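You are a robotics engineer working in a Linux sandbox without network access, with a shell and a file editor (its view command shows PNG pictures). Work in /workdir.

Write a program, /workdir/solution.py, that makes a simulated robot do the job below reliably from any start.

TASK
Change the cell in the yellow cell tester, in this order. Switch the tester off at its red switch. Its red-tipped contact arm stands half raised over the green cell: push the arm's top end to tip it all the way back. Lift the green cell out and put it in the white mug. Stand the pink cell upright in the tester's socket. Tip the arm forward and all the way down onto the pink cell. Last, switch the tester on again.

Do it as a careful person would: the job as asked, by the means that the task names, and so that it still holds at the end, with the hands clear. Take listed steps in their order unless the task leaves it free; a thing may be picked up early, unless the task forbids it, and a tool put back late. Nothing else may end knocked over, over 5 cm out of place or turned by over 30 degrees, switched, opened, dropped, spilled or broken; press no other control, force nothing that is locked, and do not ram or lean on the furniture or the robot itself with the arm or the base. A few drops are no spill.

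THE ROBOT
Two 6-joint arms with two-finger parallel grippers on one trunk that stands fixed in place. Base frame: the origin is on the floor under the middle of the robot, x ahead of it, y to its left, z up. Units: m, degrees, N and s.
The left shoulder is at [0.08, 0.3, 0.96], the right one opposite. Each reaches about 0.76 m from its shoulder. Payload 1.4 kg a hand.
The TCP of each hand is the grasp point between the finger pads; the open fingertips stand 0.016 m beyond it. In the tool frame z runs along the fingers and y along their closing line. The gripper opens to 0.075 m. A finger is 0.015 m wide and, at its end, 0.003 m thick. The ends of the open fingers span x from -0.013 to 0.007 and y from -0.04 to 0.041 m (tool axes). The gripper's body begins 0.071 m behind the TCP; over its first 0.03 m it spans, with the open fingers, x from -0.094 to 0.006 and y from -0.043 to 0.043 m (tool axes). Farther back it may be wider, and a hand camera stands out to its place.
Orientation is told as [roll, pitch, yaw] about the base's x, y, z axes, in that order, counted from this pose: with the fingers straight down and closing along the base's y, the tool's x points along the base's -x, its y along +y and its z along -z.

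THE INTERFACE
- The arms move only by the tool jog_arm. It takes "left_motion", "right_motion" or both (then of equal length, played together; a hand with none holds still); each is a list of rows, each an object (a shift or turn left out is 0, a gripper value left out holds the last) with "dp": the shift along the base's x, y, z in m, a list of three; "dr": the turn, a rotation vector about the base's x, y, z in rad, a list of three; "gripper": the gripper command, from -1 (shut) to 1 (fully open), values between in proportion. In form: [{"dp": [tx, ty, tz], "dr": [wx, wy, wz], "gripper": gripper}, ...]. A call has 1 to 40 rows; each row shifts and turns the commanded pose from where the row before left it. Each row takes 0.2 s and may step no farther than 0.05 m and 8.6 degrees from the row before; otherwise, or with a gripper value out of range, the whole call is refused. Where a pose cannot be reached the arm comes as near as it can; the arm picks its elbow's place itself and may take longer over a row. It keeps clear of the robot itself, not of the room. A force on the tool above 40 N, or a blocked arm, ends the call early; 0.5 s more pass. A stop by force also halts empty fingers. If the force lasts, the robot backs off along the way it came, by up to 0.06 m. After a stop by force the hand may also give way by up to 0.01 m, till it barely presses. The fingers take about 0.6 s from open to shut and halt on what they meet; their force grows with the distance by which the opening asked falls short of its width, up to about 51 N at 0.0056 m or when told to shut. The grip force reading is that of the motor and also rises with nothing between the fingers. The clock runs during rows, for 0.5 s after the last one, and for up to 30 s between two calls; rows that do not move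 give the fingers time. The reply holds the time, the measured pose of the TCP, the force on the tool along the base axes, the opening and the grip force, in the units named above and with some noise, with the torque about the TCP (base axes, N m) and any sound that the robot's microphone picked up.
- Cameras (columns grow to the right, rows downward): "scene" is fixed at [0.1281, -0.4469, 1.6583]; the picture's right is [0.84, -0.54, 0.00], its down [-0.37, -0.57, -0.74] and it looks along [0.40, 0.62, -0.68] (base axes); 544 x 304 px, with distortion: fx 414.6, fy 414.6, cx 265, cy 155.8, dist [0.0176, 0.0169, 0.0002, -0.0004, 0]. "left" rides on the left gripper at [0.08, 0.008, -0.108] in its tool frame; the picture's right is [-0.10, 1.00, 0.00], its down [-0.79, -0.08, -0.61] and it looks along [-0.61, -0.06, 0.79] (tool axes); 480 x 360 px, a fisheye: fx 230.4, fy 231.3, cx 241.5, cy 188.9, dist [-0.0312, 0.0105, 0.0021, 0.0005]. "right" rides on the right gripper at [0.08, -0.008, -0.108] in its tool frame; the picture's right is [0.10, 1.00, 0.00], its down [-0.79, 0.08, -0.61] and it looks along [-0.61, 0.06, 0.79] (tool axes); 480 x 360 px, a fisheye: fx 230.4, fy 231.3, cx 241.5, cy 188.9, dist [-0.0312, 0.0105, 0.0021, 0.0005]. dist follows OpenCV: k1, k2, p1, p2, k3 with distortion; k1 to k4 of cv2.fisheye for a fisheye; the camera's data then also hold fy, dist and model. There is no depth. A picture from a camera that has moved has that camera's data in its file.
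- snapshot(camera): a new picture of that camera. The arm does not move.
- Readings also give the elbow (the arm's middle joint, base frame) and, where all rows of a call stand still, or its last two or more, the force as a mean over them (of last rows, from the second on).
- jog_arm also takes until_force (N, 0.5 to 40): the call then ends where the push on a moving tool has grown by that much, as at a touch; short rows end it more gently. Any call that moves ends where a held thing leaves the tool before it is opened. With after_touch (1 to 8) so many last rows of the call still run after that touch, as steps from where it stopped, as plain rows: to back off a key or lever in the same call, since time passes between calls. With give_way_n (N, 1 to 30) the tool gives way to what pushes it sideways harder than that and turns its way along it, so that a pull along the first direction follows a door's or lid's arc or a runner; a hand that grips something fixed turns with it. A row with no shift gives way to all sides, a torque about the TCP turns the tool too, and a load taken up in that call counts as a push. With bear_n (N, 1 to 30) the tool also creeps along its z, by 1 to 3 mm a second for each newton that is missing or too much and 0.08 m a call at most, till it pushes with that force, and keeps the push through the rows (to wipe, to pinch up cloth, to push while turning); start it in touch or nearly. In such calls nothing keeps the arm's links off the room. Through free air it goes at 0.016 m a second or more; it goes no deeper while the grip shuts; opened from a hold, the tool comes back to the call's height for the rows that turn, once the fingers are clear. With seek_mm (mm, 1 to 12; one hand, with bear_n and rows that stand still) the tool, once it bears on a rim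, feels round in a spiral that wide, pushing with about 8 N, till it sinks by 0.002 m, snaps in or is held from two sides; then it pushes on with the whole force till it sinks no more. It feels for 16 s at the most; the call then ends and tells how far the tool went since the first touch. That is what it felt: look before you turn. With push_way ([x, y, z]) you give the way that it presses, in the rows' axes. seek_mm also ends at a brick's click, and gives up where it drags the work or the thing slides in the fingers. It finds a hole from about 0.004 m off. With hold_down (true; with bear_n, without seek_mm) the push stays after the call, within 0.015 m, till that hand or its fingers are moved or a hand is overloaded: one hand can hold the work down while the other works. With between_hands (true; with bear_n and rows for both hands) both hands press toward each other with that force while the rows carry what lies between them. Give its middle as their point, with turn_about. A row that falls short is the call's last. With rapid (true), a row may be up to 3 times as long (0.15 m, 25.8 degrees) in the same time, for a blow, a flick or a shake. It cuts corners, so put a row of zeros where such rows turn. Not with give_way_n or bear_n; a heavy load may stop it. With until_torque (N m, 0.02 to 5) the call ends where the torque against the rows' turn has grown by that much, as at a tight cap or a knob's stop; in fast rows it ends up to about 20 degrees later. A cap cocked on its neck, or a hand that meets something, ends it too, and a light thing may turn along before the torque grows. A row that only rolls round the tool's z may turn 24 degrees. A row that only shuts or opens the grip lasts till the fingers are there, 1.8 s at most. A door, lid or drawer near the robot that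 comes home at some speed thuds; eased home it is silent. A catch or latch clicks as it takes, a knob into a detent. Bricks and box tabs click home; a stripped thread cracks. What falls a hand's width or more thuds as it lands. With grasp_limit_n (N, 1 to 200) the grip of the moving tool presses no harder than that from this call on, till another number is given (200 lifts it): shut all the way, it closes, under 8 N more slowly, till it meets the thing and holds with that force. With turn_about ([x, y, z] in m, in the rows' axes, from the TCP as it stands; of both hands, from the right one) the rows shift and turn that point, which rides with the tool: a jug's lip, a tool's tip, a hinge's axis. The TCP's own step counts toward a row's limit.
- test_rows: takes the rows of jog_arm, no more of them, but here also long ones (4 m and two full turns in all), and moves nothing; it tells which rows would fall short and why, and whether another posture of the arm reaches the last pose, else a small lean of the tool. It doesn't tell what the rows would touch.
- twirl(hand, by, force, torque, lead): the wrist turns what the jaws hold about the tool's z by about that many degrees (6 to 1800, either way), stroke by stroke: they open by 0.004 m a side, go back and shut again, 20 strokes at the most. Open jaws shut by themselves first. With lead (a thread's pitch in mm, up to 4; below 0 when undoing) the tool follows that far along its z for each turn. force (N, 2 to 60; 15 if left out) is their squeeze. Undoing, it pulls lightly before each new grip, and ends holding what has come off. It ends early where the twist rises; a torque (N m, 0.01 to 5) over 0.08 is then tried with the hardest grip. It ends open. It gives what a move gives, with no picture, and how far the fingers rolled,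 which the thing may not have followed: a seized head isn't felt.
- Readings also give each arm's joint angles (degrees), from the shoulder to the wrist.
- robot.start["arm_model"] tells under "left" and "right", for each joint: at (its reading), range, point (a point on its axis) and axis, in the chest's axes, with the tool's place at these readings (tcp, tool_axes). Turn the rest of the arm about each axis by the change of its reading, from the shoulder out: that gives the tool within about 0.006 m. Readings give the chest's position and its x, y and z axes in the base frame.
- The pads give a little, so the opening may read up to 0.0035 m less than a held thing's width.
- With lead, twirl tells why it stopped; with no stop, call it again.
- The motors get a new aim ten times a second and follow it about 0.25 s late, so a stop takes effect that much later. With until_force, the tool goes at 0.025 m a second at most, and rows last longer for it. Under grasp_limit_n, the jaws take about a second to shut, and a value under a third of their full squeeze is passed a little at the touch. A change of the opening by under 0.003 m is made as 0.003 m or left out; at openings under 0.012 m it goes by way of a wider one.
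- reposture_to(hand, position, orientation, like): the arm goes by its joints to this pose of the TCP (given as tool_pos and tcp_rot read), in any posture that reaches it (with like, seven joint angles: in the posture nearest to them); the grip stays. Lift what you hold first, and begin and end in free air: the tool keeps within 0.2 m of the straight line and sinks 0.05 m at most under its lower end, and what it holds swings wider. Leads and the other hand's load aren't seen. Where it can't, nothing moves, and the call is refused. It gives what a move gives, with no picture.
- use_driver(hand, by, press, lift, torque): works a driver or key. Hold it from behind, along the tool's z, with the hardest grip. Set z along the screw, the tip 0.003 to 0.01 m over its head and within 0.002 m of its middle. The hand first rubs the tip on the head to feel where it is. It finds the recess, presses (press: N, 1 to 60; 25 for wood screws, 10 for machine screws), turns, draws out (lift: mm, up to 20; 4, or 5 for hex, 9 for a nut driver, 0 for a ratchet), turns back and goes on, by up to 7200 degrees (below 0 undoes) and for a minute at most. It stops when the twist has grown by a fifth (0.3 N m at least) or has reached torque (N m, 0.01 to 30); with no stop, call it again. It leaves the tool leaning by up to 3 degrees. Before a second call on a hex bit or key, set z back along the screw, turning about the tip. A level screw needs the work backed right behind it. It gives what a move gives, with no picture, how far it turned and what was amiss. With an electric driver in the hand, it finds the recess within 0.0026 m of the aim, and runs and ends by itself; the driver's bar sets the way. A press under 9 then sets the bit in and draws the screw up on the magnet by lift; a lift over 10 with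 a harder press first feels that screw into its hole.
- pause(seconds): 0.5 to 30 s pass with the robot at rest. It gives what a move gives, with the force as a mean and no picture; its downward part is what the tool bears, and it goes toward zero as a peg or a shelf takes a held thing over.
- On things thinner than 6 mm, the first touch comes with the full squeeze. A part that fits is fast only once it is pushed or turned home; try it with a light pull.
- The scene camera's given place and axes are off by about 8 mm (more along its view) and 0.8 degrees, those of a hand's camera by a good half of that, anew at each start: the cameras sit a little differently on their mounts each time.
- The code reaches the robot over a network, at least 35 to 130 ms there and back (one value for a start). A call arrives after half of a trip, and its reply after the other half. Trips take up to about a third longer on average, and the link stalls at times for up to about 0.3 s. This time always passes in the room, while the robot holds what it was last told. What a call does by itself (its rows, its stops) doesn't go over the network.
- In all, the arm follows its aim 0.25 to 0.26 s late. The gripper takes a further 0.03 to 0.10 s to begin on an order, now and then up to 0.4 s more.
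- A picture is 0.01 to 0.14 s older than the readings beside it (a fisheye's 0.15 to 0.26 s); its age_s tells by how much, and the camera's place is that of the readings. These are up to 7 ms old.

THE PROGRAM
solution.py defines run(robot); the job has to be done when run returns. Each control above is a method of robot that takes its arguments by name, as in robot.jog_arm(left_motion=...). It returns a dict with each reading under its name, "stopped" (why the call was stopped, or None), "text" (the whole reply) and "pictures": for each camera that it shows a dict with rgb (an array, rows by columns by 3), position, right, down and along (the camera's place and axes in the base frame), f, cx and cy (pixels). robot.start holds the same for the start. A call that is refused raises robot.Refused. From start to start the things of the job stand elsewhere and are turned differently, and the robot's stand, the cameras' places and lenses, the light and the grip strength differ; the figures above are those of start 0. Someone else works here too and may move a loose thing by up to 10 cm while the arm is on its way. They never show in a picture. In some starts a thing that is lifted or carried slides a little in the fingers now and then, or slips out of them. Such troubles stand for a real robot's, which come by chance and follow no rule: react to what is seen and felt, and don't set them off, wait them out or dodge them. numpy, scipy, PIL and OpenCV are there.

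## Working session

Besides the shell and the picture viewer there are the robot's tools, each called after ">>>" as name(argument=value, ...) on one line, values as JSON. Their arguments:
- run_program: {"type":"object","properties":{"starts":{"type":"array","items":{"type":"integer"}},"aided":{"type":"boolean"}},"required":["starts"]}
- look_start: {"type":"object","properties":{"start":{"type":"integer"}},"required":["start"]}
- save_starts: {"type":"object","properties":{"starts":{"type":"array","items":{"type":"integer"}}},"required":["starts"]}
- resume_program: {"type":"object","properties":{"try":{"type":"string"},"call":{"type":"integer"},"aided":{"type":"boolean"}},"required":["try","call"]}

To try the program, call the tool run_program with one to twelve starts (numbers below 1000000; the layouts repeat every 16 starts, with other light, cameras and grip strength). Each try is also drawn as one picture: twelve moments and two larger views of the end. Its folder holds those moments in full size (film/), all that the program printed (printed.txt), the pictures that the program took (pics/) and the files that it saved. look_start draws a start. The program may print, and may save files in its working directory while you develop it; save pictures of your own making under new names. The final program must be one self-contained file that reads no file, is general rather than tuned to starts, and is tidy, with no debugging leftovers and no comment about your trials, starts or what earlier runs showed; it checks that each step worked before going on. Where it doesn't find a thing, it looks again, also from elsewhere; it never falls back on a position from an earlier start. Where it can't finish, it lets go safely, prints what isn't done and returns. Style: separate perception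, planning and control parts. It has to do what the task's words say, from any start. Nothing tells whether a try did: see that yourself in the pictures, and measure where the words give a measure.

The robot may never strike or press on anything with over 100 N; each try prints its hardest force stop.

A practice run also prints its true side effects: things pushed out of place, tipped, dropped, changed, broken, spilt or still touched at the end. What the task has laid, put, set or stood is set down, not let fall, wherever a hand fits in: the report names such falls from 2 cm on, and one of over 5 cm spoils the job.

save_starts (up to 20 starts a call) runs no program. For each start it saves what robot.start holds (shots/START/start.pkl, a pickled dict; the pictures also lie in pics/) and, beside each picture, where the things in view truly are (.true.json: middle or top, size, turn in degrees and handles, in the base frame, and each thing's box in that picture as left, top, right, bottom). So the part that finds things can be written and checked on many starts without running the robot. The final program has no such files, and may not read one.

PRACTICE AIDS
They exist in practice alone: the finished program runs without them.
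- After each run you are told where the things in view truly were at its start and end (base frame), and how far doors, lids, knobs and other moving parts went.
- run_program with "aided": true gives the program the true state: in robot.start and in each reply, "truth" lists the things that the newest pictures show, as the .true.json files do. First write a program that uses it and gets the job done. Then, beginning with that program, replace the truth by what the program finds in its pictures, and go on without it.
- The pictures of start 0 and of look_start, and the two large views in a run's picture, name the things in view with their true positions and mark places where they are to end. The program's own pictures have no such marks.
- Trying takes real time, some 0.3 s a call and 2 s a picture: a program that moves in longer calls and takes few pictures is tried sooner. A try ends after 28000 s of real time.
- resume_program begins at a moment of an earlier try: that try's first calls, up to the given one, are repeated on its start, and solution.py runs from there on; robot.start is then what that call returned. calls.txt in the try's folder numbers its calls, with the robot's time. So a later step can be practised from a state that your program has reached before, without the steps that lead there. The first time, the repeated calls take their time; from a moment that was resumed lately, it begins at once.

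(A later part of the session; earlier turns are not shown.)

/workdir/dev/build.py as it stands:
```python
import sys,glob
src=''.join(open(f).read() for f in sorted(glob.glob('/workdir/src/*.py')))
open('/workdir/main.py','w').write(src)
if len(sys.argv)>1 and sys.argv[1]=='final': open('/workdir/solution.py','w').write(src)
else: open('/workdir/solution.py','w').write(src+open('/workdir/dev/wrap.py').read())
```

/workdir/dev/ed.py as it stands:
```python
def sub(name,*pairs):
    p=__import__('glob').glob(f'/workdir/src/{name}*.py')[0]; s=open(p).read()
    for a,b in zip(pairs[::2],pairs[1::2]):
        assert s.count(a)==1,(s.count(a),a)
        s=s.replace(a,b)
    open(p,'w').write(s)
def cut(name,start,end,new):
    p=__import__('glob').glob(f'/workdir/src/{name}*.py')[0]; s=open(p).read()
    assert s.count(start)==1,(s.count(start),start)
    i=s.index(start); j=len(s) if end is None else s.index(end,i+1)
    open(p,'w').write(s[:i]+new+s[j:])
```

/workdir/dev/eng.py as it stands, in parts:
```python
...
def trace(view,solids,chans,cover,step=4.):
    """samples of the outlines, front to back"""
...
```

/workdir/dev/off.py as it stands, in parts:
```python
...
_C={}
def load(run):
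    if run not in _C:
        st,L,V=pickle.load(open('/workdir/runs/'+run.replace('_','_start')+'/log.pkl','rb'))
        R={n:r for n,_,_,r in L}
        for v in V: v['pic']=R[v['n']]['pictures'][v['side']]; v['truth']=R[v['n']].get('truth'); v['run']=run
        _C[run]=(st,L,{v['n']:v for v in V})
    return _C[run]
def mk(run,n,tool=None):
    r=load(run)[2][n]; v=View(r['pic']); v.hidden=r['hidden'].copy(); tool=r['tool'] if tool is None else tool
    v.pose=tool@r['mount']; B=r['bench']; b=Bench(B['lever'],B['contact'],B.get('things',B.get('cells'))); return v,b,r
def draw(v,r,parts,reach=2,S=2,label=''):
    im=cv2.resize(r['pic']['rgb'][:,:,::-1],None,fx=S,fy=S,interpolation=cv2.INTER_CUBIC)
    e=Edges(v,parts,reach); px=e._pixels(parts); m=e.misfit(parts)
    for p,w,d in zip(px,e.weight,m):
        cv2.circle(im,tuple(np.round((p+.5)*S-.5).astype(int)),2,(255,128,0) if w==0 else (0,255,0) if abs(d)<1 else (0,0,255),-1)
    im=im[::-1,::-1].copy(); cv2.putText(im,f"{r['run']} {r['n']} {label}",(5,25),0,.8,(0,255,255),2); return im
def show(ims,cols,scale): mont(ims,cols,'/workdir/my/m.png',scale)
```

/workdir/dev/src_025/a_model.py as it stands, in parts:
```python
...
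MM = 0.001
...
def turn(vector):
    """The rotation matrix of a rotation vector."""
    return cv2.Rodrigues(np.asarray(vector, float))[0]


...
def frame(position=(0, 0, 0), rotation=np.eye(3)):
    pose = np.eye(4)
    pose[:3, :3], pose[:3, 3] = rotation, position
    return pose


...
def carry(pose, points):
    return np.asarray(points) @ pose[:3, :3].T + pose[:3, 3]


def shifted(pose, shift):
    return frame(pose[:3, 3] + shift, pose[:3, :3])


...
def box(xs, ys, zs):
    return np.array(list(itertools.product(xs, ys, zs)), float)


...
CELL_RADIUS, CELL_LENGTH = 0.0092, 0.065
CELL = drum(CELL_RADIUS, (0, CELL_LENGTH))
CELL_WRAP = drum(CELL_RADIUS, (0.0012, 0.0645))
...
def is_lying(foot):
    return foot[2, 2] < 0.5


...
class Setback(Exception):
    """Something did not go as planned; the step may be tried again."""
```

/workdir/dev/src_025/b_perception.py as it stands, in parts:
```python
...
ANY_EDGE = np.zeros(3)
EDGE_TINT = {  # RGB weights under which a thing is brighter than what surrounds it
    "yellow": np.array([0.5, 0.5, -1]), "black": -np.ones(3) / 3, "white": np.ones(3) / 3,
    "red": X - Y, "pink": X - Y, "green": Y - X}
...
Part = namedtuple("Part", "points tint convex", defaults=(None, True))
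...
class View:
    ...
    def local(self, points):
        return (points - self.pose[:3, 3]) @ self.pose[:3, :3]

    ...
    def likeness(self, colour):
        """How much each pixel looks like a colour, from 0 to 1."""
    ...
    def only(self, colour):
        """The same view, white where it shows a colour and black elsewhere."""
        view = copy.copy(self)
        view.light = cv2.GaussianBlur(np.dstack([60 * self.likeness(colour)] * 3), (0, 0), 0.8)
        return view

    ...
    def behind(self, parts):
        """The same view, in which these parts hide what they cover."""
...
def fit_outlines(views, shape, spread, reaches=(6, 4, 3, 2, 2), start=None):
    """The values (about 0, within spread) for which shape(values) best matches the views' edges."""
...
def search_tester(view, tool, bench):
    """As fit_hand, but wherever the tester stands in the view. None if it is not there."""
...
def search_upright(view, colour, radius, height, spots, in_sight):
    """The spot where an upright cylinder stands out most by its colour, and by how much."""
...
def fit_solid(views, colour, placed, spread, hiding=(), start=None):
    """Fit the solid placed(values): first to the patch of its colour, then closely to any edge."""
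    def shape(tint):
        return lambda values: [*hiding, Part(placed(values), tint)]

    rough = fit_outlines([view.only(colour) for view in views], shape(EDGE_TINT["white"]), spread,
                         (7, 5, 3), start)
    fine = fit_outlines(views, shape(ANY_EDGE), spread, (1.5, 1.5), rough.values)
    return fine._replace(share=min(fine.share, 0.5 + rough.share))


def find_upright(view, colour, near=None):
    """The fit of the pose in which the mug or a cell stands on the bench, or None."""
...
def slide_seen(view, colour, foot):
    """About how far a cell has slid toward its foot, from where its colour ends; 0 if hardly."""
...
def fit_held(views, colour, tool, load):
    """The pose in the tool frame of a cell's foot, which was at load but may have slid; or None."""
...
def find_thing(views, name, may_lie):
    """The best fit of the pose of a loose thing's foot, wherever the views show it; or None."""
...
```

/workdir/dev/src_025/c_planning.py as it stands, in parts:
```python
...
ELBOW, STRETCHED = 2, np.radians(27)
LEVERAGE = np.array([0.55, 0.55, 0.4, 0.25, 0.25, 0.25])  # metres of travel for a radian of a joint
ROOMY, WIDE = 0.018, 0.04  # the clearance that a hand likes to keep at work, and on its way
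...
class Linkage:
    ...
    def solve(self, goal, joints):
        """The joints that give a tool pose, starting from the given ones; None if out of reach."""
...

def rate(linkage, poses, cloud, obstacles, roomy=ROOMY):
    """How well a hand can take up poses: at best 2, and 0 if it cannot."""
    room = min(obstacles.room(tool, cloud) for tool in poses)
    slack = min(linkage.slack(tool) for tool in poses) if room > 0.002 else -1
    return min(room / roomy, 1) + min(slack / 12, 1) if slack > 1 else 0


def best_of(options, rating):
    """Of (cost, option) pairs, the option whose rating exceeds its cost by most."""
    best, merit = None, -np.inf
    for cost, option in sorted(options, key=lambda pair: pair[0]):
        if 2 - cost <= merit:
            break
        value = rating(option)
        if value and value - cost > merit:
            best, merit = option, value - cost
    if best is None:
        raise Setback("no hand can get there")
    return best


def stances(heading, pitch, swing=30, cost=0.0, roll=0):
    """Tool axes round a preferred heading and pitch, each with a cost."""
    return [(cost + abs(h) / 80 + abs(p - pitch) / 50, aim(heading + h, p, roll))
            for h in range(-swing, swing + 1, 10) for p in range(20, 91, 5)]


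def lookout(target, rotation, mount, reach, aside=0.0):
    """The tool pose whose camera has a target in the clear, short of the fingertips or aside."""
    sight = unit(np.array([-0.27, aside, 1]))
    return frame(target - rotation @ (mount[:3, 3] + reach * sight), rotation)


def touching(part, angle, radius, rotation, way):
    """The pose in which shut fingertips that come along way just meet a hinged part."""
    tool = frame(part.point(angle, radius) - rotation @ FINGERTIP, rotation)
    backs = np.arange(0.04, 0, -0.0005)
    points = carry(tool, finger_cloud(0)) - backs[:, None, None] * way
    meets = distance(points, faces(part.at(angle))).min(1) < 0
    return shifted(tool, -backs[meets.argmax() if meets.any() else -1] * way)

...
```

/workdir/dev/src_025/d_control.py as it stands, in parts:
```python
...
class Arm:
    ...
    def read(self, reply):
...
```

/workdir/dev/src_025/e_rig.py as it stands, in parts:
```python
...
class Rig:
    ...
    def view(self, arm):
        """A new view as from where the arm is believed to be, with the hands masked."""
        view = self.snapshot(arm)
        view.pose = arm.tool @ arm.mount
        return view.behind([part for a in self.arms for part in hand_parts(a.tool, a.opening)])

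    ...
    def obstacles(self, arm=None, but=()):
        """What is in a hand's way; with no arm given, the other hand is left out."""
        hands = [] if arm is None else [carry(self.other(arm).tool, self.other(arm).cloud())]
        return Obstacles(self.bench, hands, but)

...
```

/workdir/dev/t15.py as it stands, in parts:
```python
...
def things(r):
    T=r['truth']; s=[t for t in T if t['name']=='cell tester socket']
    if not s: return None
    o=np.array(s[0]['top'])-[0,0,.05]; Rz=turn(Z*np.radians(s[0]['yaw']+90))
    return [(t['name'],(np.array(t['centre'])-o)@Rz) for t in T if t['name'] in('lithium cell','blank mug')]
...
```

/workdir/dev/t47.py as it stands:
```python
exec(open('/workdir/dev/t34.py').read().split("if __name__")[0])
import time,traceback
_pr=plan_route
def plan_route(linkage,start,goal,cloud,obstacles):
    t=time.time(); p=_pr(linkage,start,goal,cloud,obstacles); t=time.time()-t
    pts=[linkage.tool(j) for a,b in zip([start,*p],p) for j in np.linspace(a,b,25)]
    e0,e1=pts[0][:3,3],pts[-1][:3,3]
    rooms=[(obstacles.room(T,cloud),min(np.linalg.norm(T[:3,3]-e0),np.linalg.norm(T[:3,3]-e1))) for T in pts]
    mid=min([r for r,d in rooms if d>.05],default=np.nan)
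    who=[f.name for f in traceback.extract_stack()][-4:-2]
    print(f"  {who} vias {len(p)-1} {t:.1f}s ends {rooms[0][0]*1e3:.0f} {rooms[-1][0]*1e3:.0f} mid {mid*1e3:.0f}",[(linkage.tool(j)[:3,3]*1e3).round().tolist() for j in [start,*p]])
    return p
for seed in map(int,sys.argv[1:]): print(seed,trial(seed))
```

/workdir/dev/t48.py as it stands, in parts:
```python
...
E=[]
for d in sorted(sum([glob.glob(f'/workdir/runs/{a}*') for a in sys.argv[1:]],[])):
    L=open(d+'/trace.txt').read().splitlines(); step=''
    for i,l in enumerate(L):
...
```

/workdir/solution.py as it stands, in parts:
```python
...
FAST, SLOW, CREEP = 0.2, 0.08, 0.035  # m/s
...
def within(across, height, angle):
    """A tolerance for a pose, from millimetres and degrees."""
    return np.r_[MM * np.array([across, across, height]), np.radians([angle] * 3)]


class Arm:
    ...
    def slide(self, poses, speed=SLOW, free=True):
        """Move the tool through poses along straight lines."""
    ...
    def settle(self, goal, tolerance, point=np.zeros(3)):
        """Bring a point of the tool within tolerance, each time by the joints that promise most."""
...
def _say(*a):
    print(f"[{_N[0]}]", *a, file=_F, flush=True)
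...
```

```bash
cd /workdir && cat dev/pv.py dev/off.py
```

```text
import sys,glob,cv2,os
sys.path.insert(0,'/workdir/dev'); from mont import mont
if os.path.exists('/workdir/my/m.png'): os.remove('/workdir/my/m.png')
ims=[]
for a in sys.argv[3:]:
    if ':' in a or '_' in a:
        run='/workdir/runs/'+a.replace('_','_start')
        calls=[int(l.split()[0]) for l in open(run+'/calls.txt') if 'snapshot' in l]
        files=dict(zip(calls,[f for f in sorted(glob.glob(run+'/pics/*.png')) if '/000_' not in f])); tag=a; continue
    f=files[int(a)]; im=cv2.imread(f)
    if 'scene' not in f: im=im[::-1,::-1].copy()
    cv2.putText(im,tag+' '+a+f[f.rfind('_'):-4],(5,15),0,.5,(0,255,255),1); ims.append(im)
mont(ims,int(sys.argv[1]),'/workdir/my/m.png',float(sys.argv[2]))
import pickle,sys,glob,time
sys.path.insert(0,'/workdir/dev'); from mont import mont
exec(open('/workdir/main.py').read())
np.set_printoptions(precision=1,suppress=True,linewidth=170)
_C={}
def load(run):
    if run not in _C:
        st,L,V=pickle.load(open('/workdir/runs/'+run.replace('_','_start')+'/log.pkl','rb'))
        R={n:r for n,_,_,r in L}
        for v in V: v['pic']=R[v['n']]['pictures'][v['side']]; v['truth']=R[v['n']].get('truth'); v['run']=run
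        _C[run]=(st,L,{v['n']:v for v in V})
    return _C[run]
def mk(run,n,tool=None):
    r=load(run)[2][n]; v=View(r['pic']); v.hidden=r['hidden'].copy(); tool=r['tool'] if tool is None else tool
    v.pose=tool@r['mount']; B=r['bench']; b=Bench(B['lever'],B['contact'],B.get('things',B.get('cells'))); return v,b,r
def draw(v,r,parts,reach=2,S=2,label=''):
    im=cv2.resize(r['pic']['rgb'][:,:,::-1],None,fx=S,fy=S,interpolation=cv2.INTER_CUBIC)
    e=Edges(v,parts,reach); px=e._pixels(parts); m=e.misfit(parts)
    for p,w,d in zip(px,e.weight,m):
        cv2.circle(im,tuple(np.round((p+.5)*S-.5).astype(int)),2,(255,128,0) if w==0 else (0,255,0) if abs(d)<1 else (0,0,255),-1)
    im=im[::-1,::-1].copy(); cv2.putText(im,f"{r['run']} {r['n']} {label}",(5,25),0,.8,(0,255,255),2); return im
def show(ims,cols,scale): mont(ims,cols,'/workdir/my/m.png',scale)
```

```bash
cd /workdir && cat > dev/t49.py <<'E'
exec(open('/workdir/dev/off.py').read())
ims=[]
v1,b,r1=mk('025_57049',81); v2,_,r2=mk('025_57049',82)
tool,ld=r1['tool'],r1['load']
for name,vs in (('both',[v1,v2]),('l',[v1]),('r',[v2])):
    print(name,'slide',slide_seen(vs[0],'pink',tool@ld))
    def foot(values): return frame(values[:3], turn(np.r_[values[3:], 0])) @ ld
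    def shape(t): return lambda x:[Part(carry(tool@foot(x),CELL_WRAP),t)]
    sp=(0.006,0.0015,0.006,0.03,0.15)
    rough=fit_outlines([v.only('pink') for v in vs],shape(EDGE_TINT['white']),sp,(7,5,3))
    fine=fit_outlines(vs,shape(ANY_EDGE),sp,(1.5,1.5),rough.values)
    print(rough.values*1e3,rough[1:],fine.values*1e3,fine[1:])
for v,r in ((v1,r1),(v2,r2)): ims.append(draw(v,r,[Part(carry(tool@ld,CELL_WRAP),ANY_EDGE)]))
v,b,r=mk('025_59051',68); f=b.things.get('pink')
print(f[:3,3]*1e3)
near=f[:3,3]*[1,1,0]; spots=near+box(*[np.arange(-0.024,0.025,0.002)]*2,[0])
spot,merit=search_upright(v,'pink',CELL_RADIUS,0.0645,spots,0.3); print(spot*1e3,merit)
for s in (spot,near):
    sh=lambda t:(lambda x:[Part(CELL_WRAP+s+x,t)])
    rough=fit_outlines([v.only('pink')],sh(EDGE_TINT['white']),(.008,.008,.002),(7,5,3)); fine=fit_outlines([v],sh(ANY_EDGE),(.008,.008,.002),(1.5,1.5),rough.values)
    print((s+rough.values)*1e3,rough[1:],(s+fine.values)*1e3,fine[1:])
ims.append(draw(v,r,[Part(carry(f,CELL_WRAP),ANY_EDGE)]))
ims.append(cv2.resize(np.dstack([(v.likeness('pink')*255*(1-v.hidden*.6)+v.hidden*40).astype('u1')]*3),None,fx=2,fy=2)[::-1,::-1].copy())
show(ims,2,.7)
E
python3 dev/t49.py
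```

```text
both slide 0.0
[ 0.9 -0.   1.8  2.5  6.5] (49, 0.7777777777777778) [ 0.7 -0.   0.6 -1.7 -0.1] (38, 0.6129032258064516)
l slide 0.0
[  1.7  -0.   -0.2   2.2 -55.8] (40, 0.8695652173913043) [ 1.1  0.3 -1.2 -3.5 21.3] (43, 0.9347826086956522)
r slide 0.003
[ 2.3 -0.1  3.1 -0.1 26.8] (16, 0.8888888888888888) [-0.3 -0.   0.2 -0.1 15.4] (15, 0.9375)
[-79.2 255.5   1.1]
[-79.2 257.5   0. ] 0.8888888888888888
[-72.  254.4  -0.3] (62, 0.8051948051948052) [-73.4 254.   -0. ] (43, 0.5657894736842105)
[-71.8 254.3  -0.4] (63, 0.84) [-73.3 254.1  -0. ] (40, 0.5405405405405406)
```

View /workdir/my/m.png

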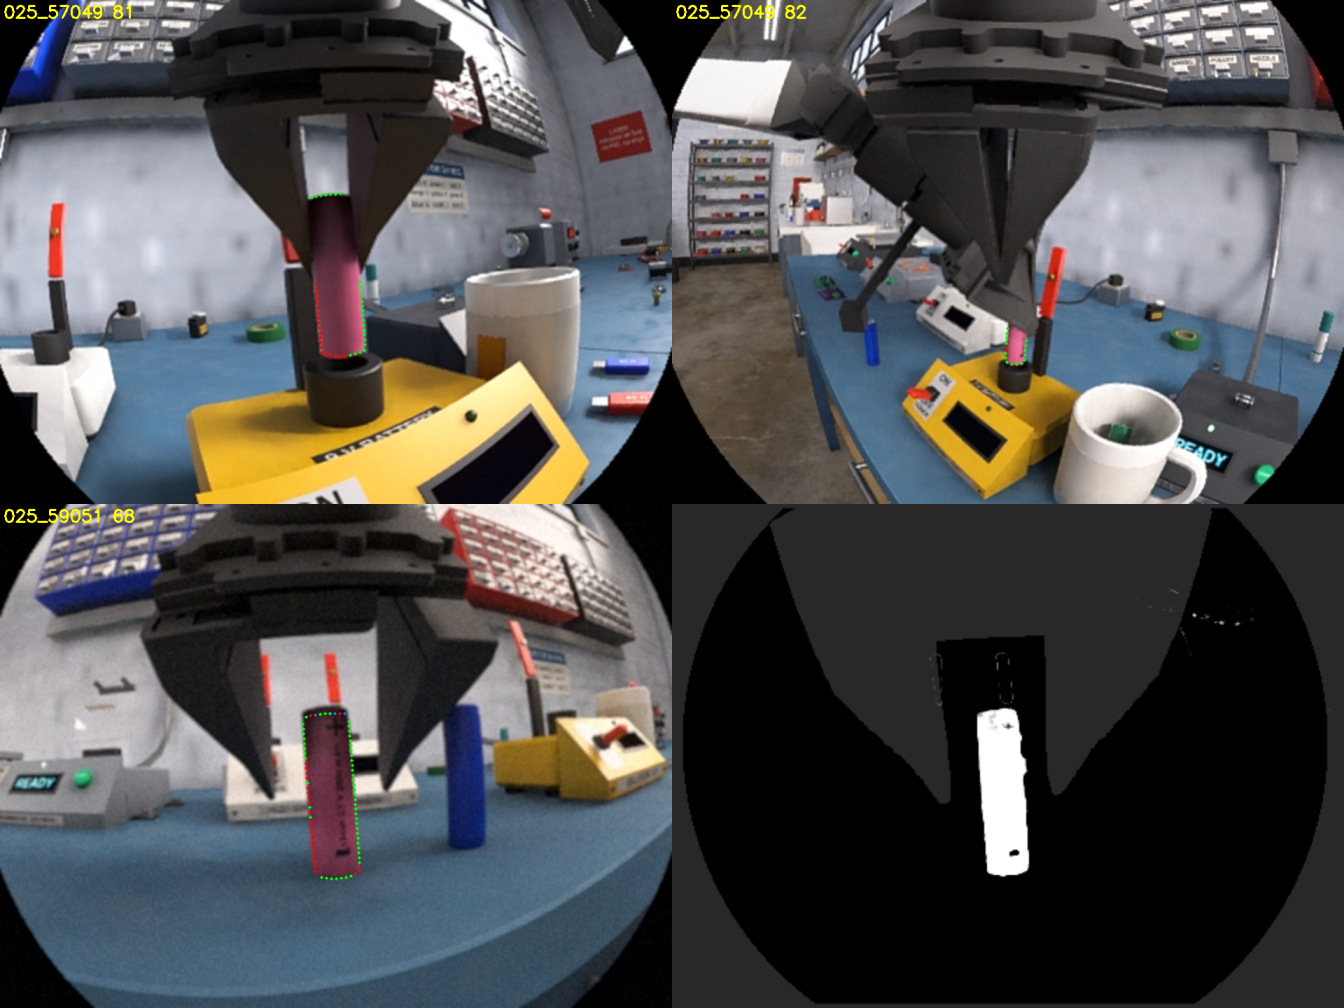

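```bash
cd /workdir && cat > dev/t50.py <<'E'
exec(open('/workdir/dev/off.py').read())
import os
old=fit_solid
LAST=[]
def variant(sets):
    def f(views, colour, placed, spread, hiding=(), start=None):
        def shape(tint): return lambda values: [*hiding, Part(placed(values), tint)]
        rough = fit_outlines([view.only(colour) for view in views], shape(EDGE_TINT["white"]), spread,(7, 5, 3), start)
        fine = max((fit_outlines(views, shape(ANY_EDGE), spread, r, rough.values) for r in sets),key=worth)
        fine=fine._replace(share=min(fine.share, 0.5 + rough.share)); LAST.append(fine); return fine
    return f
V={'old':variant([(1.5,1.5)]),'wide':variant([(1.5,1.5),(4,3,2,1.5)]),'only':variant([(3,2,1.5,1.5)])}
runs=[d.split('/')[-1].replace('_start','_') for a in sys.argv[1:] for d in sorted(glob.glob(f'/workdir/runs/{a}*'))]
R=[]
for run in runs:
    st,L,VS=load(run); tr=open('/workdir/runs/'+run.replace('_','_start')+'/trace.txt').read().splitlines()
    for i,l in enumerate(tr):
        n=int(l[1:l.index(']')]); w=l.split()
        if n not in VS: continue
        if w[1]=='cell':
            v,b,r=mk(run,n); vs=[v]
            if not r['holds']:
                v0,b,r=mk(run,n-1); vs=[v0,v]
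            job=lambda: (lambda x: None if x is None else (r['tool']@x)[:3,3])(fit_held(vs,r['holds'],r['tool'],r['load'])); kind='held%d'%len(vs)+r['holds']
        elif w[1]=='find' and tr[i-1].split()[1] in('look','cell'):
            v,b,r=mk(run,n)
            if w[2] not in b.things: continue
            if r['holds']: v=v.behind([Part(carry(r['tool']@r['load'],CELL))])
            job=lambda: (lambda x: x and x.values[:3,3])(find_upright(v,w[2],b.things[w[2]])); kind='near'+w[2]
        else: continue
        row=[run,n,kind]
        for k,f in V.items():
            fit_solid=f; LAST.clear(); p=job(); row.append((p,max(LAST,key=worth).share if LAST else 0))
        R.append(row)
    _C.clear()
pickle.dump(R,open('/tmp/t50_%s.pkl'%sys.argv[1][:3],'wb'))
E
(OMP_NUM_THREADS=1 python3 dev/t50.py 024_ & OMP_NUM_THREADS=1 python3 dev/t50.py 025_; wait); cat > dev/t51.py <<'E'
import pickle,numpy as np
np.set_printoptions(precision=2,suppress=True,linewidth=170)
R=pickle.load(open('/tmp/t50_024.pkl','rb'))+pickle.load(open('/tmp/t50_025.pkl','rb'))
for kind in sorted({r[2] for r in R}):
    Q=[r for r in R if r[2]==kind]; print(kind,len(Q))
    for i,k in enumerate(('old','wide','only')):
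        s=[r[3+i][1] for r in Q]; d=[np.linalg.norm(r[3+i][0]-r[3][0])*1e3 for r in Q if r[3][0] is not None and r[3+i][0] is not None]
        print('   ',k,'none',sum(r[3+i][0] is None for r in Q),'share',np.percentile(s,[0,5,25,50]),'diff',np.percentile(d,[50,90,99,100]))
for r in R:
    if r[3][0] is None or r[4][0] is None or np.linalg.norm(r[3][0]-r[4][0])>.002: print(r[:3],[(None if p is None else (p*1e3).round(1).tolist(),round(s,2)) for p,s in r[3:]])
E
python3 dev/t51.py
```

```text
held1green 78
    old none 0 share [0.76 0.82 0.9  0.94] diff [0. 0. 0. 0.]
    wide none 0 share [0.83 0.89 0.94 0.98] diff [0.12 2.63 4.1  4.23]
    only none 0 share [0.82 0.88 0.94 0.97] diff [0.31 2.62 4.11 4.29]
held1pink 25
    old none 0 share [0.82 0.83 0.89 0.93] diff [0. 0. 0. 0.]
    wide none 0 share [0.89 0.93 0.95 0.98] diff [0.56 1.52 3.14 3.46]
    only none 0 share [0.89 0.9  0.93 0.96] diff [0.27 1.47 2.59 2.74]
held2pink 81
    old none 1 share [0.61 0.76 0.85 0.9 ] diff [0. 0. 0. 0.]
    wide none 0 share [0.76 0.81 0.86 0.92] diff [0.   0.57 1.15 1.83]
    only none 0 share [0.72 0.79 0.84 0.91] diff [0.06 0.58 1.28 1.83]
nearmug 54
    old none 1 share [0.51 0.78 0.93 0.97] diff [0. 0. 0. 0.]
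    wide none 1 share [0.59 0.89 0.94 0.97] diff [0.   0.21 2.6  2.89]
    only none 1 share [0.56 0.88 0.93 0.97] diff [0.03 0.21 2.6  2.88]
nearpink 87
    old none 4 share [0.5  0.79 0.87 0.94] diff [0. 0. 0. 0.]
    wide none 3 share [0.67 0.84 0.92 0.96] diff [0.23 2.01 3.62 5.49]
    only none 3 share [0.79 0.84 0.92 0.96] diff [0.51 2.15 3.58 5.26]
['024_10', 50, 'held1green'] [([-61.8, -136.0, 120.9], 0.92), ([-63.3, -136.5, 118.9], 0.94), ([-63.4, -136.5, 118.9], 0.94)]
['024_10', 52, 'held1green'] [([-28.0, -133.8, 111.2], 0.92), ([-29.6, -134.4, 109.4], 0.94), ([-29.7, -134.4, 109.4], 0.94)]
['024_10', 65, 'nearpink'] [([-105.8, 275.6, 0.3], 0.96), ([-108.1, 275.5, 1.3], 0.96), ([-108.1, 275.5, 1.3], 0.96)]
['024_40032', 44, 'held1green'] [([-50.7, -129.6, 117.9], 0.94), ([-52.5, -130.2, 119.1], 0.98), ([-52.6, -130.2, 119.1], 0.98)]
['024_40032', 46, 'held1green'] [([-22.2, -128.7, 110.7], 0.96), ([-23.9, -129.4, 111.8], 1.0), ([-23.9, -129.4, 111.8], 1.0)]
['024_44036', 45, 'held1green'] [([1.0, 0.9, 98.7], 0.87), ([-1.7, 0.4, 99.4], 0.96), ([-1.8, 0.4, 99.4], 0.96)]
['024_44036', 47, 'held1green'] [([-51.8, -127.7, 92.4], 0.88), ([-54.6, -128.7, 93.6], 1.0), ([-54.6, -128.7, 93.6], 1.0)]
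['024_44036', 47, 'nearmug'] [(None, 0.51), (None, 0.59), (None, 0.56)]
['024_44036', 52, 'held1green'] [([-200.2, -228.8, 189.8], 0.92), ([-202.9, -230.0, 191.4], 0.94), ([-202.9, -230.0, 191.4], 0.94)]
['024_46038', 44, 'held1green'] [([-47.4, -130.4, 118.0], 0.82), ([-51.0, -131.8, 119.6], 0.96), ([-51.1, -131.8, 119.6], 0.94)]
['024_46038', 46, 'held1green'] [([-20.8, -130.0, 108.5], 0.84), ([-24.3, -131.2, 110.1], 0.96), ([-24.3, -131.2, 110.1], 0.96)]
['024_49041', 77, 'held1pink'] [([-31.5, 131.2, 25.3], 0.84), ([-34.6, 132.6, 25.3], 0.98), ([-34.0, 132.3, 25.3], 0.96)]
['024_51043', 17, 'nearpink'] [(None, 0.5), (None, 0.67), (None, 0.8)]
['024_51043', 19, 'nearpink'] [(None, 0.82), (None, 0.82), (None, 0.82)]
['024_51043', 23, 'nearpink'] [(None, 0.9), (None, 0.9), (None, 0.9)]
['025_52044', 44, 'held1green'] [([3.4, 0.9, 92.4], 0.85), ([1.0, 0.6, 93.2], 0.98), ([0.9, 0.6, 93.2], 0.98)]
['025_54046', 42, 'held1green'] [([0.5, -0.3, 90.2], 0.83), ([-1.3, -0.8, 90.9], 0.94), ([-1.3, -0.8, 90.9], 0.94)]
['025_54046', 44, 'held1green'] [([-43.7, -129.4, 148.3], 0.87), ([-45.9, -130.1, 149.4], 0.96), ([-45.9, -130.1, 149.4], 0.96)]
['025_54046', 46, 'nearmug'] [([-18.1, -131.0, 1.5], 0.72), ([-15.9, -129.5, 0.3], 0.97), ([-15.9, -129.5, 0.3], 0.97)]
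['025_54046', 67, 'nearpink'] [([-87.7, 263.6, -0.1], 0.86), ([-86.0, 263.3, -1.6], 0.96), ([-86.0, 263.3, -1.6], 0.96)]
['025_54046', 77, 'held1pink'] [([-86.9, 262.1, 28.2], 0.84), ([-85.3, 261.9, 26.9], 0.96), ([-85.3, 261.9, 26.9], 0.96)]
['025_56048', 42, 'held1green'] [([-0.1, -1.3, 90.0], 0.8), ([-3.1, -2.0, 91.1], 0.84), ([-2.9, -2.0, 91.1], 0.82)]
['025_56048', 44, 'held1green'] [([-54.6, -131.4, 141.1], 0.94), ([-56.6, -132.2, 142.1], 1.0), ([-56.5, -132.1, 142.1], 1.0)]
['025_56048', 46, 'held1green'] [([-18.0, -129.5, 112.3], 0.94), ([-20.3, -130.4, 113.4], 0.98), ([-20.1, -130.3, 113.3], 1.0)]
['025_56048', 61, 'nearpink'] [([-125.3, 234.4, -0.5], 0.81), ([-120.5, 233.2, 1.9], 0.94), ([-120.8, 233.2, 2.0], 0.94)]
['025_56048', 63, 'nearpink'] [([-125.4, 232.6, 2.2], 0.96), ([-127.3, 233.2, 1.6], 0.97), ([-127.4, 233.2, 1.5], 0.97)]
['025_57049', 82, 'held2pink'] [(None, 0.61), ([-2.0, 0.6, 79.9], 0.89), ([-2.2, 0.3, 79.9], 0.82)]
['025_58050', 51, 'nearmug'] [([-17.5, -130.5, 1.0], 0.76), ([-15.7, -129.3, 0.1], 1.0), ([-15.7, -129.3, 0.1], 1.0)]
['025_59051', 68, 'nearpink'] [(None, 0.57), ([-84.0, 256.8, 3.1], 0.95), ([-82.3, 256.5, 3.4], 0.98)]
['025_59051', 76, 'nearpink'] [([-82.6, 255.3, -0.1], 0.83), ([-80.5, 254.9, 1.6], 0.87), ([-80.4, 254.9, 1.6], 0.85)]
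['025_61053', 47, 'held1green'] [([-50.0, -128.0, 147.4], 0.87), ([-51.8, -128.8, 148.3], 0.9), ([-51.8, -128.8, 148.3], 0.9)]
['025_61053', 49, 'held1green'] [([-21.2, -129.3, 108.2], 0.77), ([-23.5, -130.1, 109.6], 0.9), ([-23.6, -130.1, 109.7], 0.9)]
['025_61053', 64, 'nearpink'] [([-63.1, 282.6, 0.0], 0.74), ([-63.4, 282.6, 2.1], 0.9), ([-62.7, 282.5, 1.8], 0.9)]
['025_61053', 66, 'nearpink'] [([-63.4, 283.7, 0.6], 0.79), ([-62.7, 283.6, 2.5], 0.94), ([-62.7, 283.6, 2.4], 0.92)]
['025_61053', 69, 'nearpink'] [([-61.4, 283.5, 0.0], 0.84), ([-62.7, 283.8, 2.9], 0.89), ([-62.7, 283.8, 2.9], 0.89)]
['025_61053', 71, 'nearpink'] [([-61.4, 284.1, -0.0], 0.84), ([-62.9, 284.4, 2.8], 0.9), ([-62.9, 284.4, 2.8], 0.9)]
```

```bash
cd /workdir && grep -l " lying " runs/*/trace.txt | tr '\n' ' '; cat > dev/t52.py <<'E'
exec(open('/workdir/dev/t50.py').read().split("runs=")[0])
runs=[d.split('/')[-2].replace('_start','_') for a in sys.argv[1:] for d in sorted(glob.glob(f'/workdir/runs/{a}*/log.pkl'))]
cnt=0
for run in runs:
    st,L,VS=load(run); tr=open('/workdir/runs/'+run.replace('_','_start')+'/trace.txt').read().splitlines()
    S=[int(l[1:l.index(']')]) for l in tr if ' search (' in l]
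    fall='lying' in ''.join(tr)
    for n in [n for n in S if n-1 in S][::1 if fall else 2]:
        vs=[]
        for m in (n-1,n):
            v,b,r=mk(run,m); f=search_tester(v,r['tool'],b)
            if f: v.pose=f.values@r['mount']; vs.append(v)
        if r['holds'] or not vs: continue
        for name in ('pink','green','blue','mug'):
            o=[]
            for k in ('old','wide'):
                fit_solid=V[k]; f=find_thing(vs,name,name in('pink','green'))
                o.append(f and (carry(f.values,.0325*Z)*1e3,is_lying(f.values),f.agreeing,round(f.share,2)))
            cnt+=1
            if (o[0] is None)!=(o[1] is None) or o[0] and (np.linalg.norm(o[0][0]-o[1][0])>3 or o[0][1]!=o[1][1]): print(run,n,name,o,flush=True)
    _C.clear()
print(cnt)
E
```

```text
runs/014_start0/trace.txt runs/014_start1/trace.txt runs/014_start2/trace.txt runs/014_start7/trace.txt runs/015_start10/trace.txt runs/015_start3/trace.txt runs/015_start4/trace.txt runs/015_start5/trace.txt runs/015_start6/trace.txt runs/017_start40032/trace.txt 
```

```bash
cd /workdir && (OMP_NUM_THREADS=1 timeout 560 python3 dev/t52.py 014_ 015_ 017_start40032 > /tmp/a.txt 2>&1 & OMP_NUM_THREADS=1 timeout 560 python3 dev/t52.py 025_ > /tmp/b.txt 2>&1; wait); cut -c1-220 /tmp/a.txt; echo; cut -c1-220 /tmp/b.txt
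```

```text
014_1 6 pink [(array([-29.2, 136.2,  32.5]), np.False_, 15, 0.94), (array([-31.7, 132.6,  32.7]), np.False_, 20, 0.83)]
014_2 57 pink [(array([-121.8,   88.1,   32.4]), np.False_, 22, 0.96), (array([-122.9,   85.1,   32.4]), np.False_, 25, 0.96)]
014_7 146 mug [None, (array([   1.6, -159.4,   32.3]), np.False_, 21, 0.68)]
015_10 100 pink [None, (array([-118.4, -163. ,    8.7]), np.True_, 16, 0.73)]
015_6 94 green [None, (array([100.5, 458.1,   9. ]), np.True_, 15, 0.71)]
015_6 166 green [None, (array([102.3, 461.2,   9.3]), np.True_, 15, 0.76)]
348

025_54046 163 green [None, (array([ 96.3, 460.8,   9.2]), np.True_, 14, 0.81)]
192
```

```bash
cd /workdir && python3 - <<'E'
s=open('dev/t50.py').read()
a=s.index("V={'old'"); b=s.index("runs=")
s=s[:a]+'''def scaled(mm,count):
    def f(views, colour, placed, spread, hiding=(), start=None):
        def shape(tint): return lambda values: [*hiding, Part(placed(values), tint)]
        rough = fit_outlines([view.only(colour) for view in views], shape(EDGE_TINT["white"]), spread,(7, 5, 3), start)
        depth = np.linalg.norm(views[0].local(placed(rough.values)).mean(0))
        reaches = [*np.arange(mm * MM * views[0].focal[0] / depth, 1.7, -count), 1.5, 1.5]
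        fine = fit_outlines(views, shape(ANY_EDGE), spread, reaches, rough.values)
        fine=fine._replace(share=min(fine.share, 0.5 + rough.share)); LAST.append(fine); return fine
    return f
V={'old':variant([(1.5,1.5)]),'wide':scaled(2,1),'only':scaled(1.7,1)}
'''+s[b:]
open('dev/t50.py','w').write(s)
E
(OMP_NUM_THREADS=1 python3 dev/t50.py 024_ & OMP_NUM_THREADS=1 python3 dev/t50.py 025_; wait); python3 dev/t51.py | grep -v "held1green'" | cut -c1-170
```

```text
held1green 78
    old none 0 share [0.76 0.82 0.9  0.94] diff [0. 0. 0. 0.]
    wide none 0 share [0.82 0.88 0.94 0.97] diff [0.32 2.6  4.1  4.28]
    only none 0 share [0.83 0.87 0.93 0.97] diff [0.28 2.51 4.09 4.29]
held1pink 25
    old none 0 share [0.82 0.83 0.89 0.93] diff [0. 0. 0. 0.]
    wide none 0 share [0.89 0.91 0.95 0.97] diff [0.37 1.52 2.72 2.91]
    only none 0 share [0.89 0.9  0.93 0.96] diff [0.27 1.43 2.73 2.92]
held2pink 81
    old none 1 share [0.61 0.76 0.85 0.9 ] diff [0. 0. 0. 0.]
    wide none 0 share [0.76 0.8  0.85 0.91] diff [0.07 0.58 1.21 1.83]
    only none 0 share [0.72 0.77 0.84 0.91] diff [0.06 0.55 1.06 1.83]
nearmug 54
    old none 1 share [0.51 0.78 0.93 0.97] diff [0. 0. 0. 0.]
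    wide none 1 share [0.57 0.88 0.93 0.97] diff [0.03 0.18 2.6  2.89]
    only none 1 share [0.53 0.88 0.93 0.97] diff [0.03 0.2  2.62 2.93]
nearpink 87
    old none 4 share [0.5  0.79 0.87 0.94] diff [0. 0. 0. 0.]
    wide none 3 share [0.5  0.81 0.92 0.95] diff [0.35 2.07 3.88 6.95]
    only none 3 share [0.5  0.81 0.9  0.95] diff [0.33 2.12 3.89 6.98]
['024_10', 65, 'nearpink'] [([-105.8, 275.6, 0.3], 0.96), ([-108.2, 275.5, 1.3], 0.96), ([-107.7, 275.5, 1.2], 0.96)]
['024_10', 69, 'nearpink'] [([-106.3, 277.5, 1.5], 0.97), ([-108.4, 277.5, 2.1], 0.87), ([-108.4, 277.5, 2.1], 0.88)]
['024_44036', 47, 'nearmug'] [(None, 0.51), (None, 0.57), (None, 0.53)]
['024_47039', 68, 'nearpink'] [([-116.1, 151.3, -0.6], 0.83), ([-114.3, 150.7, 0.7], 0.96), ([-116.0, 151.3, -0.7], 0.85)]
['024_49041', 77, 'held1pink'] [([-31.5, 131.2, 25.3], 0.84), ([-34.1, 132.4, 25.3], 0.96), ([-34.1, 132.4, 25.3], 0.91)]
['024_51043', 17, 'nearpink'] [(None, 0.5), (None, 0.5), (None, 0.5)]
['024_51043', 19, 'nearpink'] [(None, 0.82), (None, 0.82), (None, 0.82)]
['024_51043', 23, 'nearpink'] [(None, 0.9), (None, 0.9), (None, 0.9)]
['025_54046', 46, 'nearmug'] [([-18.1, -131.0, 1.5], 0.72), ([-15.9, -129.5, 0.3], 0.97), ([-15.9, -129.5, 0.2], 0.97)]
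['025_54046', 67, 'nearpink'] [([-87.7, 263.6, -0.1], 0.86), ([-86.1, 263.4, -1.6], 0.96), ([-86.0, 263.3, -1.6], 0.96)]
['025_54046', 77, 'held1pink'] [([-86.9, 262.1, 28.2], 0.84), ([-85.3, 261.9, 26.9], 0.96), ([-85.3, 261.9, 26.9], 0.96)]
['025_56048', 61, 'nearpink'] [([-125.3, 234.4, -0.5], 0.81), ([-118.8, 232.9, 1.4], 0.92), ([-118.8, 232.8, 1.4], 0.92)]
['025_56048', 63, 'nearpink'] [([-125.4, 232.6, 2.2], 0.96), ([-127.4, 233.2, 1.5], 0.97), ([-127.4, 233.2, 1.5], 0.97)]
['025_57049', 82, 'held2pink'] [(None, 0.61), ([-2.1, 0.5, 79.9], 0.92), ([-2.2, 0.3, 79.9], 0.82)]
['025_58050', 51, 'nearmug'] [([-17.5, -130.5, 1.0], 0.76), ([-15.7, -129.3, 0.1], 1.0), ([-15.7, -129.3, 0.1], 1.0)]
['025_59051', 68, 'nearpink'] [(None, 0.57), ([-82.4, 256.5, 3.5], 0.98), ([-82.2, 256.4, 3.4], 0.98)]
['025_59051', 76, 'nearpink'] [([-82.6, 255.3, -0.1], 0.83), ([-80.5, 254.9, 1.6], 0.87), ([-80.4, 254.9, 1.5], 0.85)]
['025_59051', 78, 'nearpink'] [([-80.8, 255.4, 2.3], 0.99), ([-82.8, 255.7, 1.7], 0.96), ([-82.8, 255.7, 1.7], 0.96)]
['025_61053', 66, 'nearpink'] [([-63.4, 283.7, 0.6], 0.79), ([-62.7, 283.6, 2.4], 0.93), ([-65.3, 283.9, 1.5], 0.78)]
['025_61053', 71, 'nearpink'] [([-61.4, 284.1, -0.0], 0.84), ([-62.9, 284.4, 2.8], 0.9), ([-62.9, 284.4, 2.8], 0.89)]
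```

```bash
cd /workdir && cat > /tmp/e.py <<'E'
exec(open('dev/ed.py').read())
sub('b_','''    fine = fit_outlines(views, shape(ANY_EDGE), spread, (1.5, 1.5), rough.values)
''','''    depth = np.linalg.norm(views[0].local(placed(rough.values)).mean(0))
    bias = min(2 * MM * views[0].focal[0] / depth, 4)  # pixels by which the patch may mislead
    fine = fit_outlines(views, shape(ANY_EDGE), spread, [*np.arange(bias, 1.7, -1), 1.5, 1.5],
                        rough.values)
''')
E
python3 /tmp/e.py && python3 dev/build.py && sed -n 1,60p dev/t41.py && cat dev/exp2.py dev/exp3.py
```

```text
exec(open('/workdir/dev/off.py').read())
import runpy,re
OLD=runpy.run_path('/workdir/dev/main_old.py')
runs=[d.split('/')[-1].replace('_start','_') for d in sorted(glob.glob('/workdir/runs/01[1567]_*'))][int(sys.argv[1])::int(sys.argv[2])]
tn=to=0;N=0
for run in runs:
    try: st,L,V=load(run)
    except Exception: continue
    ns=[int(m.group(1)) for m in re.finditer(r'^\[(\d+)\] cell (\w+) \[',open('/workdir/runs/'+run.replace('_','_start')+'/trace.txt').read(),re.M)]
    for n in ns:
        ks=[n] if V[n].get('holds') else [n-1,n]
        try: views=[mk(run,k)[0] for k in ks]
        except KeyError: continue
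        r=V[ks[0]]
        if not r.get('holds'): continue
        tool,ld,c=r['tool'],r['load'],r['holds']
        t=time.process_time(); a=OLD['fit_held'](views,c,tool,ld); to+=time.process_time()-t
        t=time.process_time(); b=fit_held(views,c,tool,ld); tn+=time.process_time()-t; N+=1
        f=lambda x: None if x is None else (tool@x-tool@ld)[:3,3]*1e3
        if b is None or a is None or np.abs(f(a)-f(b)).max()>1.0: print(run,ks,c,'old',f(a),'new',f(b),flush=True)
        if b is None: continue
        for s in (0.005,0.01,0.02):
            p=fit_held(views,c,tool,ld@frame(s*Z))
            if p is None or np.abs(f(p)-f(b)).max()>3: print('   ',run,ks,c,'prior',s,None if p is None else f(p)-f(b),flush=True)
    _C.clear()
print(N,to/N,tn/N)

# harness: the cell is let fall over from a tilted stand, behind the program's back
_take = take_standing; _DONE = []
def take_standing(rig, arm, colour, rotation, lift):
    _take(rig, arm, colour, rotation, lift)
    rng = np.random.default_rng(int(rig.robot.start["pictures"]["left"]["rgb"].sum()))
    which = _WHICH or rng.choice(["pink", "green"])
    if _DONE or colour != which: return
    _DONE.append(1)
    obstacles, cloud = rig.obstacles(arm, but=["bench"]), arm.cloud(0.04)
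    for _ in range(3000):
        spot = rig.bare[rng.integers(len(rig.bare))]; lean = rng.uniform(0, 2 * np.pi)
        way = np.array([np.cos(lean), np.sin(lean), 0])
        if way[0] < -0.3 and spot[0] < -0.11 or abs(way[1]) > 0.75: continue
        r = turn(np.cross(Z, way) * np.radians(28)) @ aim(arm.linkage.heading_to(spot), 50)
        cell = carry(arm.load, CELL) @ r.T
        goal = frame(spot - np.r_[cell.mean(0)[:2], cell[:, 2].min()], r)
        v = rate(arm.linkage, [goal, shifted(goal, 0.04 * Z)], cloud, obstacles)
        if v and v > 1.5 and carry(goal, hand_cloud(0.04, arm.mount))[:, 2].min() > 0.006 and obstacles.room(frame(spot + 0.05 * way), np.zeros((1, 3))) > 0.04: break
    _say("HARNESS", colour, spot * 1e3, round(np.degrees(lean)))
    rig.travel(arm, shifted(goal, 0.04 * Z)); touch_down(arm, goal, 5, 2)
    holds, load = arm.holds, arm.load
    arm.release(0.07); arm.slide([withdrawn(arm.tool, 0.07)]); rig.robot.pause(seconds=3); arm.grip(0)
    arm.holds, arm.load = holds, load
    arm.check_hold()
_WHICH = None

# harness: beliefs are spoiled once, as if things had been moved while the arm was on its way
_SEEN = set(); _RNG = [None]
def _shift(rig):
    if _RNG[0] is None: _RNG[0] = np.random.default_rng(int(rig.robot.start["pictures"]["left"]["rgb"].sum()))
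    a = _RNG[0].uniform(0, 6.28); return _RNG[0].uniform(0.02, 0.1) * np.array([np.cos(a), np.sin(a), 0])
def _spoil(rig, name):
    for _ in range(50):
        d = _shift(rig); p = rig.bench.things[name][:3, 3] + d
        if abs(p[1]) > 0.12 and -0.15 < p[0] < 0 and np.linalg.norm(p[:2] - (-.08, .19)) > 0.05: break
    _say("HARNESS", name, d * 1e3); rig.bench.things[name] = shifted(rig.bench.things[name], d)
def _wrap(name, step):
    def g(rig):
        if name not in _SEEN:
            _SEEN.add(name)
            if "green" in name: _spoil(rig, "mug")
            if "stand the pink" in name: _spoil(rig, "pink")
            if "back" in name:
                d = _shift(rig) * [1, 1, 0]; d[0] = abs(d[0]); _say("HARNESS tester", d * 1e3)
                for arm in rig.arms: arm.linkage.base = shifted(arm.linkage.base, d)
                for k in ("mug", "pink", "blue"): rig.bench.things[k] = shifted(rig.bench.things[k], d)
        return step(rig)
    return name, g
STEPS[:] = [_wrap(*s) for s in STEPS]
_enter = enter_socket
def enter_socket(rig, arm, held_at):
    if rig.robot.start["truth"] and any(t["name"] == "blank mug" and t["centre"][1] > -0.15 for t in rig.robot.start["truth"]): raise Setback("the harness says so")
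    return _enter(rig, arm, held_at)
```

```bash
cd /workdir && sed -e "s#runs/01\[1567\]_\*#runs/02[45]_*#" -e "s#>1.0: print#>4.5: print#" dev/t41.py > dev/t53.py && (OMP_NUM_THREADS=1 timeout 570 python3 dev/t53.py 0 2 > /tmp/a.txt 2>&1 & OMP_NUM_THREADS=1 timeout 570 python3 dev/t53.py 1 2 > /tmp/b.txt 2>&1; wait); cut -c1-160 /tmp/a.txt /tmp/b.txt | tail -40
```

```text
92 0.10074270105434781 0.04118506010869571
024_43035 [77, 78] pink old [  0.8  -0.6 -13.3] new [ 0.7 -0.4 -0.4]
91 0.1436072363846152 0.04347556706593382
```

```bash
cd /workdir && cat > /tmp/e.py <<'E'
exec(open('dev/ed.py').read())
cut('c_','def plan_route','def stances(','''def rate(linkage, poses, cloud, obstacles, roomy=ROOMY):
    """How well a hand can take up poses: at best 2, and 0 if it cannot."""
    room = min(obstacles.room(tool, cloud) for tool in poses)
    slack = min(linkage.slack(tool) for tool in poses) if room > 0.002 else -1
    return min(room / roomy, 1) + min(slack / 12, 1) if slack > 1 else 0


def best_of(options, rating):
    """Of (cost, option) pairs, the option whose rating exceeds its cost by most."""
    best, merit = None, -np.inf
    for cost, option in sorted(options, key=lambda pair: pair[0]):
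        if 2 - cost <= merit:
            break
        value = rating(option)
        if value and value - cost > merit:
            best, merit = option, value - cost
    if best is None:
        raise Setback("no hand can get there")
    return best


def plan_route(linkage, start, goal, cloud, obstacles):
    """Joint positions that lead round the obstacles from the joints start to the joints goal."""
    ends = [linkage.tool(joints) for joints in (start, goal)]
    end_room = [obstacles.room(tool, cloud) - MM for tool in ends]

    def rating(path):
        """How well a path keeps a roomy and a wide berth, both of which taper toward its ends."""
        misses = np.zeros(2)
        for a, b in zip([start, *path], path):
            for joints in np.linspace(a, b, int(np.linalg.norm((b - a) * LEVERAGE) / 0.015) + 2):
                tool = linkage.tool(joints)
                tapered = [room + np.linalg.norm(tool[:3, 3] - end[:3, 3]) * np.array([0.25, 0.4])
                           for room, end in zip(end_room, ends)]
                berths = np.min([(ROOMY, WIDE), *tapered], 0)
                misses = np.maximum(misses, berths - obstacles.room(tool, cloud))
        return 2 - misses @ (3, 1) / WIDE if misses[0] < ROOMY / 2 else 0

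    options = [(0, [goal])]
    for size, way in itertools.product((0.04, 0.08, 0.13), (Z, 0.7 * (Z - X), 0.2 * Z - X)):
        leave, arrive = (linkage.solve(shifted(tool, size * way), joints)
                         for tool, joints in zip(ends, (start, goal)))
        options += [(size * (1 + len(vias)), vias + [goal])
                    for vias in ([leave], [arrive], [leave, arrive])
                    if all(via is not None and via[ELBOW] > STRETCHED for via in vias)]
    return best_of(options, rating)


''')
E
python3 /tmp/e.py && python3 dev/build.py && python3 dev/t47.py 0 1 2 4 9 | grep -E "put_in_mug|seat_pink|None|^[0-9]" | cut -c1-200
```

```text
  ['move_green', 'put_in_mug'] vias 1 0.8s ends 21 50 mid 29 [[-0.0, -0.0, 149.0], [-28.0, -0.0, 177.0], [-88.0, -190.0, 201.0]]
  ['move_pink', 'seat_pink'] vias 1 0.3s ends 30 26 mid 46 [[-137.0, 106.0, 76.0], [-137.0, 106.0, 156.0], [-30.0, -0.0, 170.0]]
0 None
  ['move_green', 'put_in_mug'] vias 2 0.6s ends 21 50 mid 33 [[-0.0, -0.0, 149.0], [-28.0, -0.0, 177.0], [-69.0, -128.0, 229.0], [-41.0, -128.0, 201.0]]
  ['move_pink', 'seat_pink'] vias 2 0.7s ends 10 26 mid 42 [[-108.0, 218.0, 76.0], [-164.0, 218.0, 132.0], [-86.0, 0.0, 226.0], [-30.0, 0.0, 170.0]]
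1 None
  ['move_green', 'put_in_mug'] vias 2 0.6s ends 21 50 mid 33 [[-0.0, -0.0, 149.0], [-28.0, -0.0, 177.0], [-69.0, -128.0, 229.0], [-41.0, -128.0, 201.0]]
  ['move_pink', 'seat_pink'] vias 1 0.8s ends 30 26 mid 36 [[-53.0, 119.0, 76.0], [-109.0, 119.0, 132.0], [-30.0, 0.0, 170.0]]
2 None
  ['move_green', 'put_in_mug'] vias 1 0.7s ends 21 50 mid 29 [[-0.0, -0.0, 149.0], [-40.0, -127.0, 241.0], [-40.0, -127.0, 201.0]]
  ['move_pink', 'seat_pink'] vias 2 0.7s ends 18 26 mid 37 [[-27.0, 187.0, 76.0], [-83.0, 187.0, 132.0], [-86.0, 0.0, 226.0], [-30.0, 0.0, 170.0]]
4 None
  ['move_green', 'put_in_mug'] vias 1 0.7s ends 21 50 mid 29 [[-0.0, -0.0, 149.0], [-40.0, -127.0, 241.0], [-40.0, -127.0, 201.0]]
  ['move_pink', 'seat_pink'] vias 1 0.5s ends 18 26 mid 41 [[-102.0, 228.0, 76.0], [-86.0, 0.0, 226.0], [-30.0, 0.0, 170.0]]
9 None
```

```bash
cd /workdir && cat > dev/exp4.py <<'E'

# harness: the first grasp of each cell is made too shallow, behind the program's back
_close = close_on; _SLID = set()
def close_on(rig, arm, colour, grasp, lift):
    if colour not in _SLID and not is_lying(rig.bench.things[colour]):
        _SLID.add(colour); by = {"pink": 0.010, "green": 0.004}[colour]
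        up = shifted(arm.tool, by * Z); arm.slide([up], CREEP); arm.settle(up, within(2, 1.5, 2))
        rig.bench.things[colour] = shifted(rig.bench.things[colour], by * Z); grasp = shifted(grasp, by * Z)
        _say("HARNESS shallow", colour)
    _close(rig, arm, colour, grasp, lift)
E
python3 dev/build.py && cat dev/exp4.py >> solution.py && tail -5 solution.py
```

```text
        _SLID.add(colour); by = {"pink": 0.010, "green": 0.004}[colour]
        up = shifted(arm.tool, by * Z); arm.slide([up], CREEP); arm.settle(up, within(2, 1.5, 2))
        rig.bench.things[colour] = shifted(rig.bench.things[colour], by * Z); grasp = shifted(grasp, by * Z)
        _say("HARNESS shallow", colour)
    _close(rig, arm, colour, grasp, lift)
```

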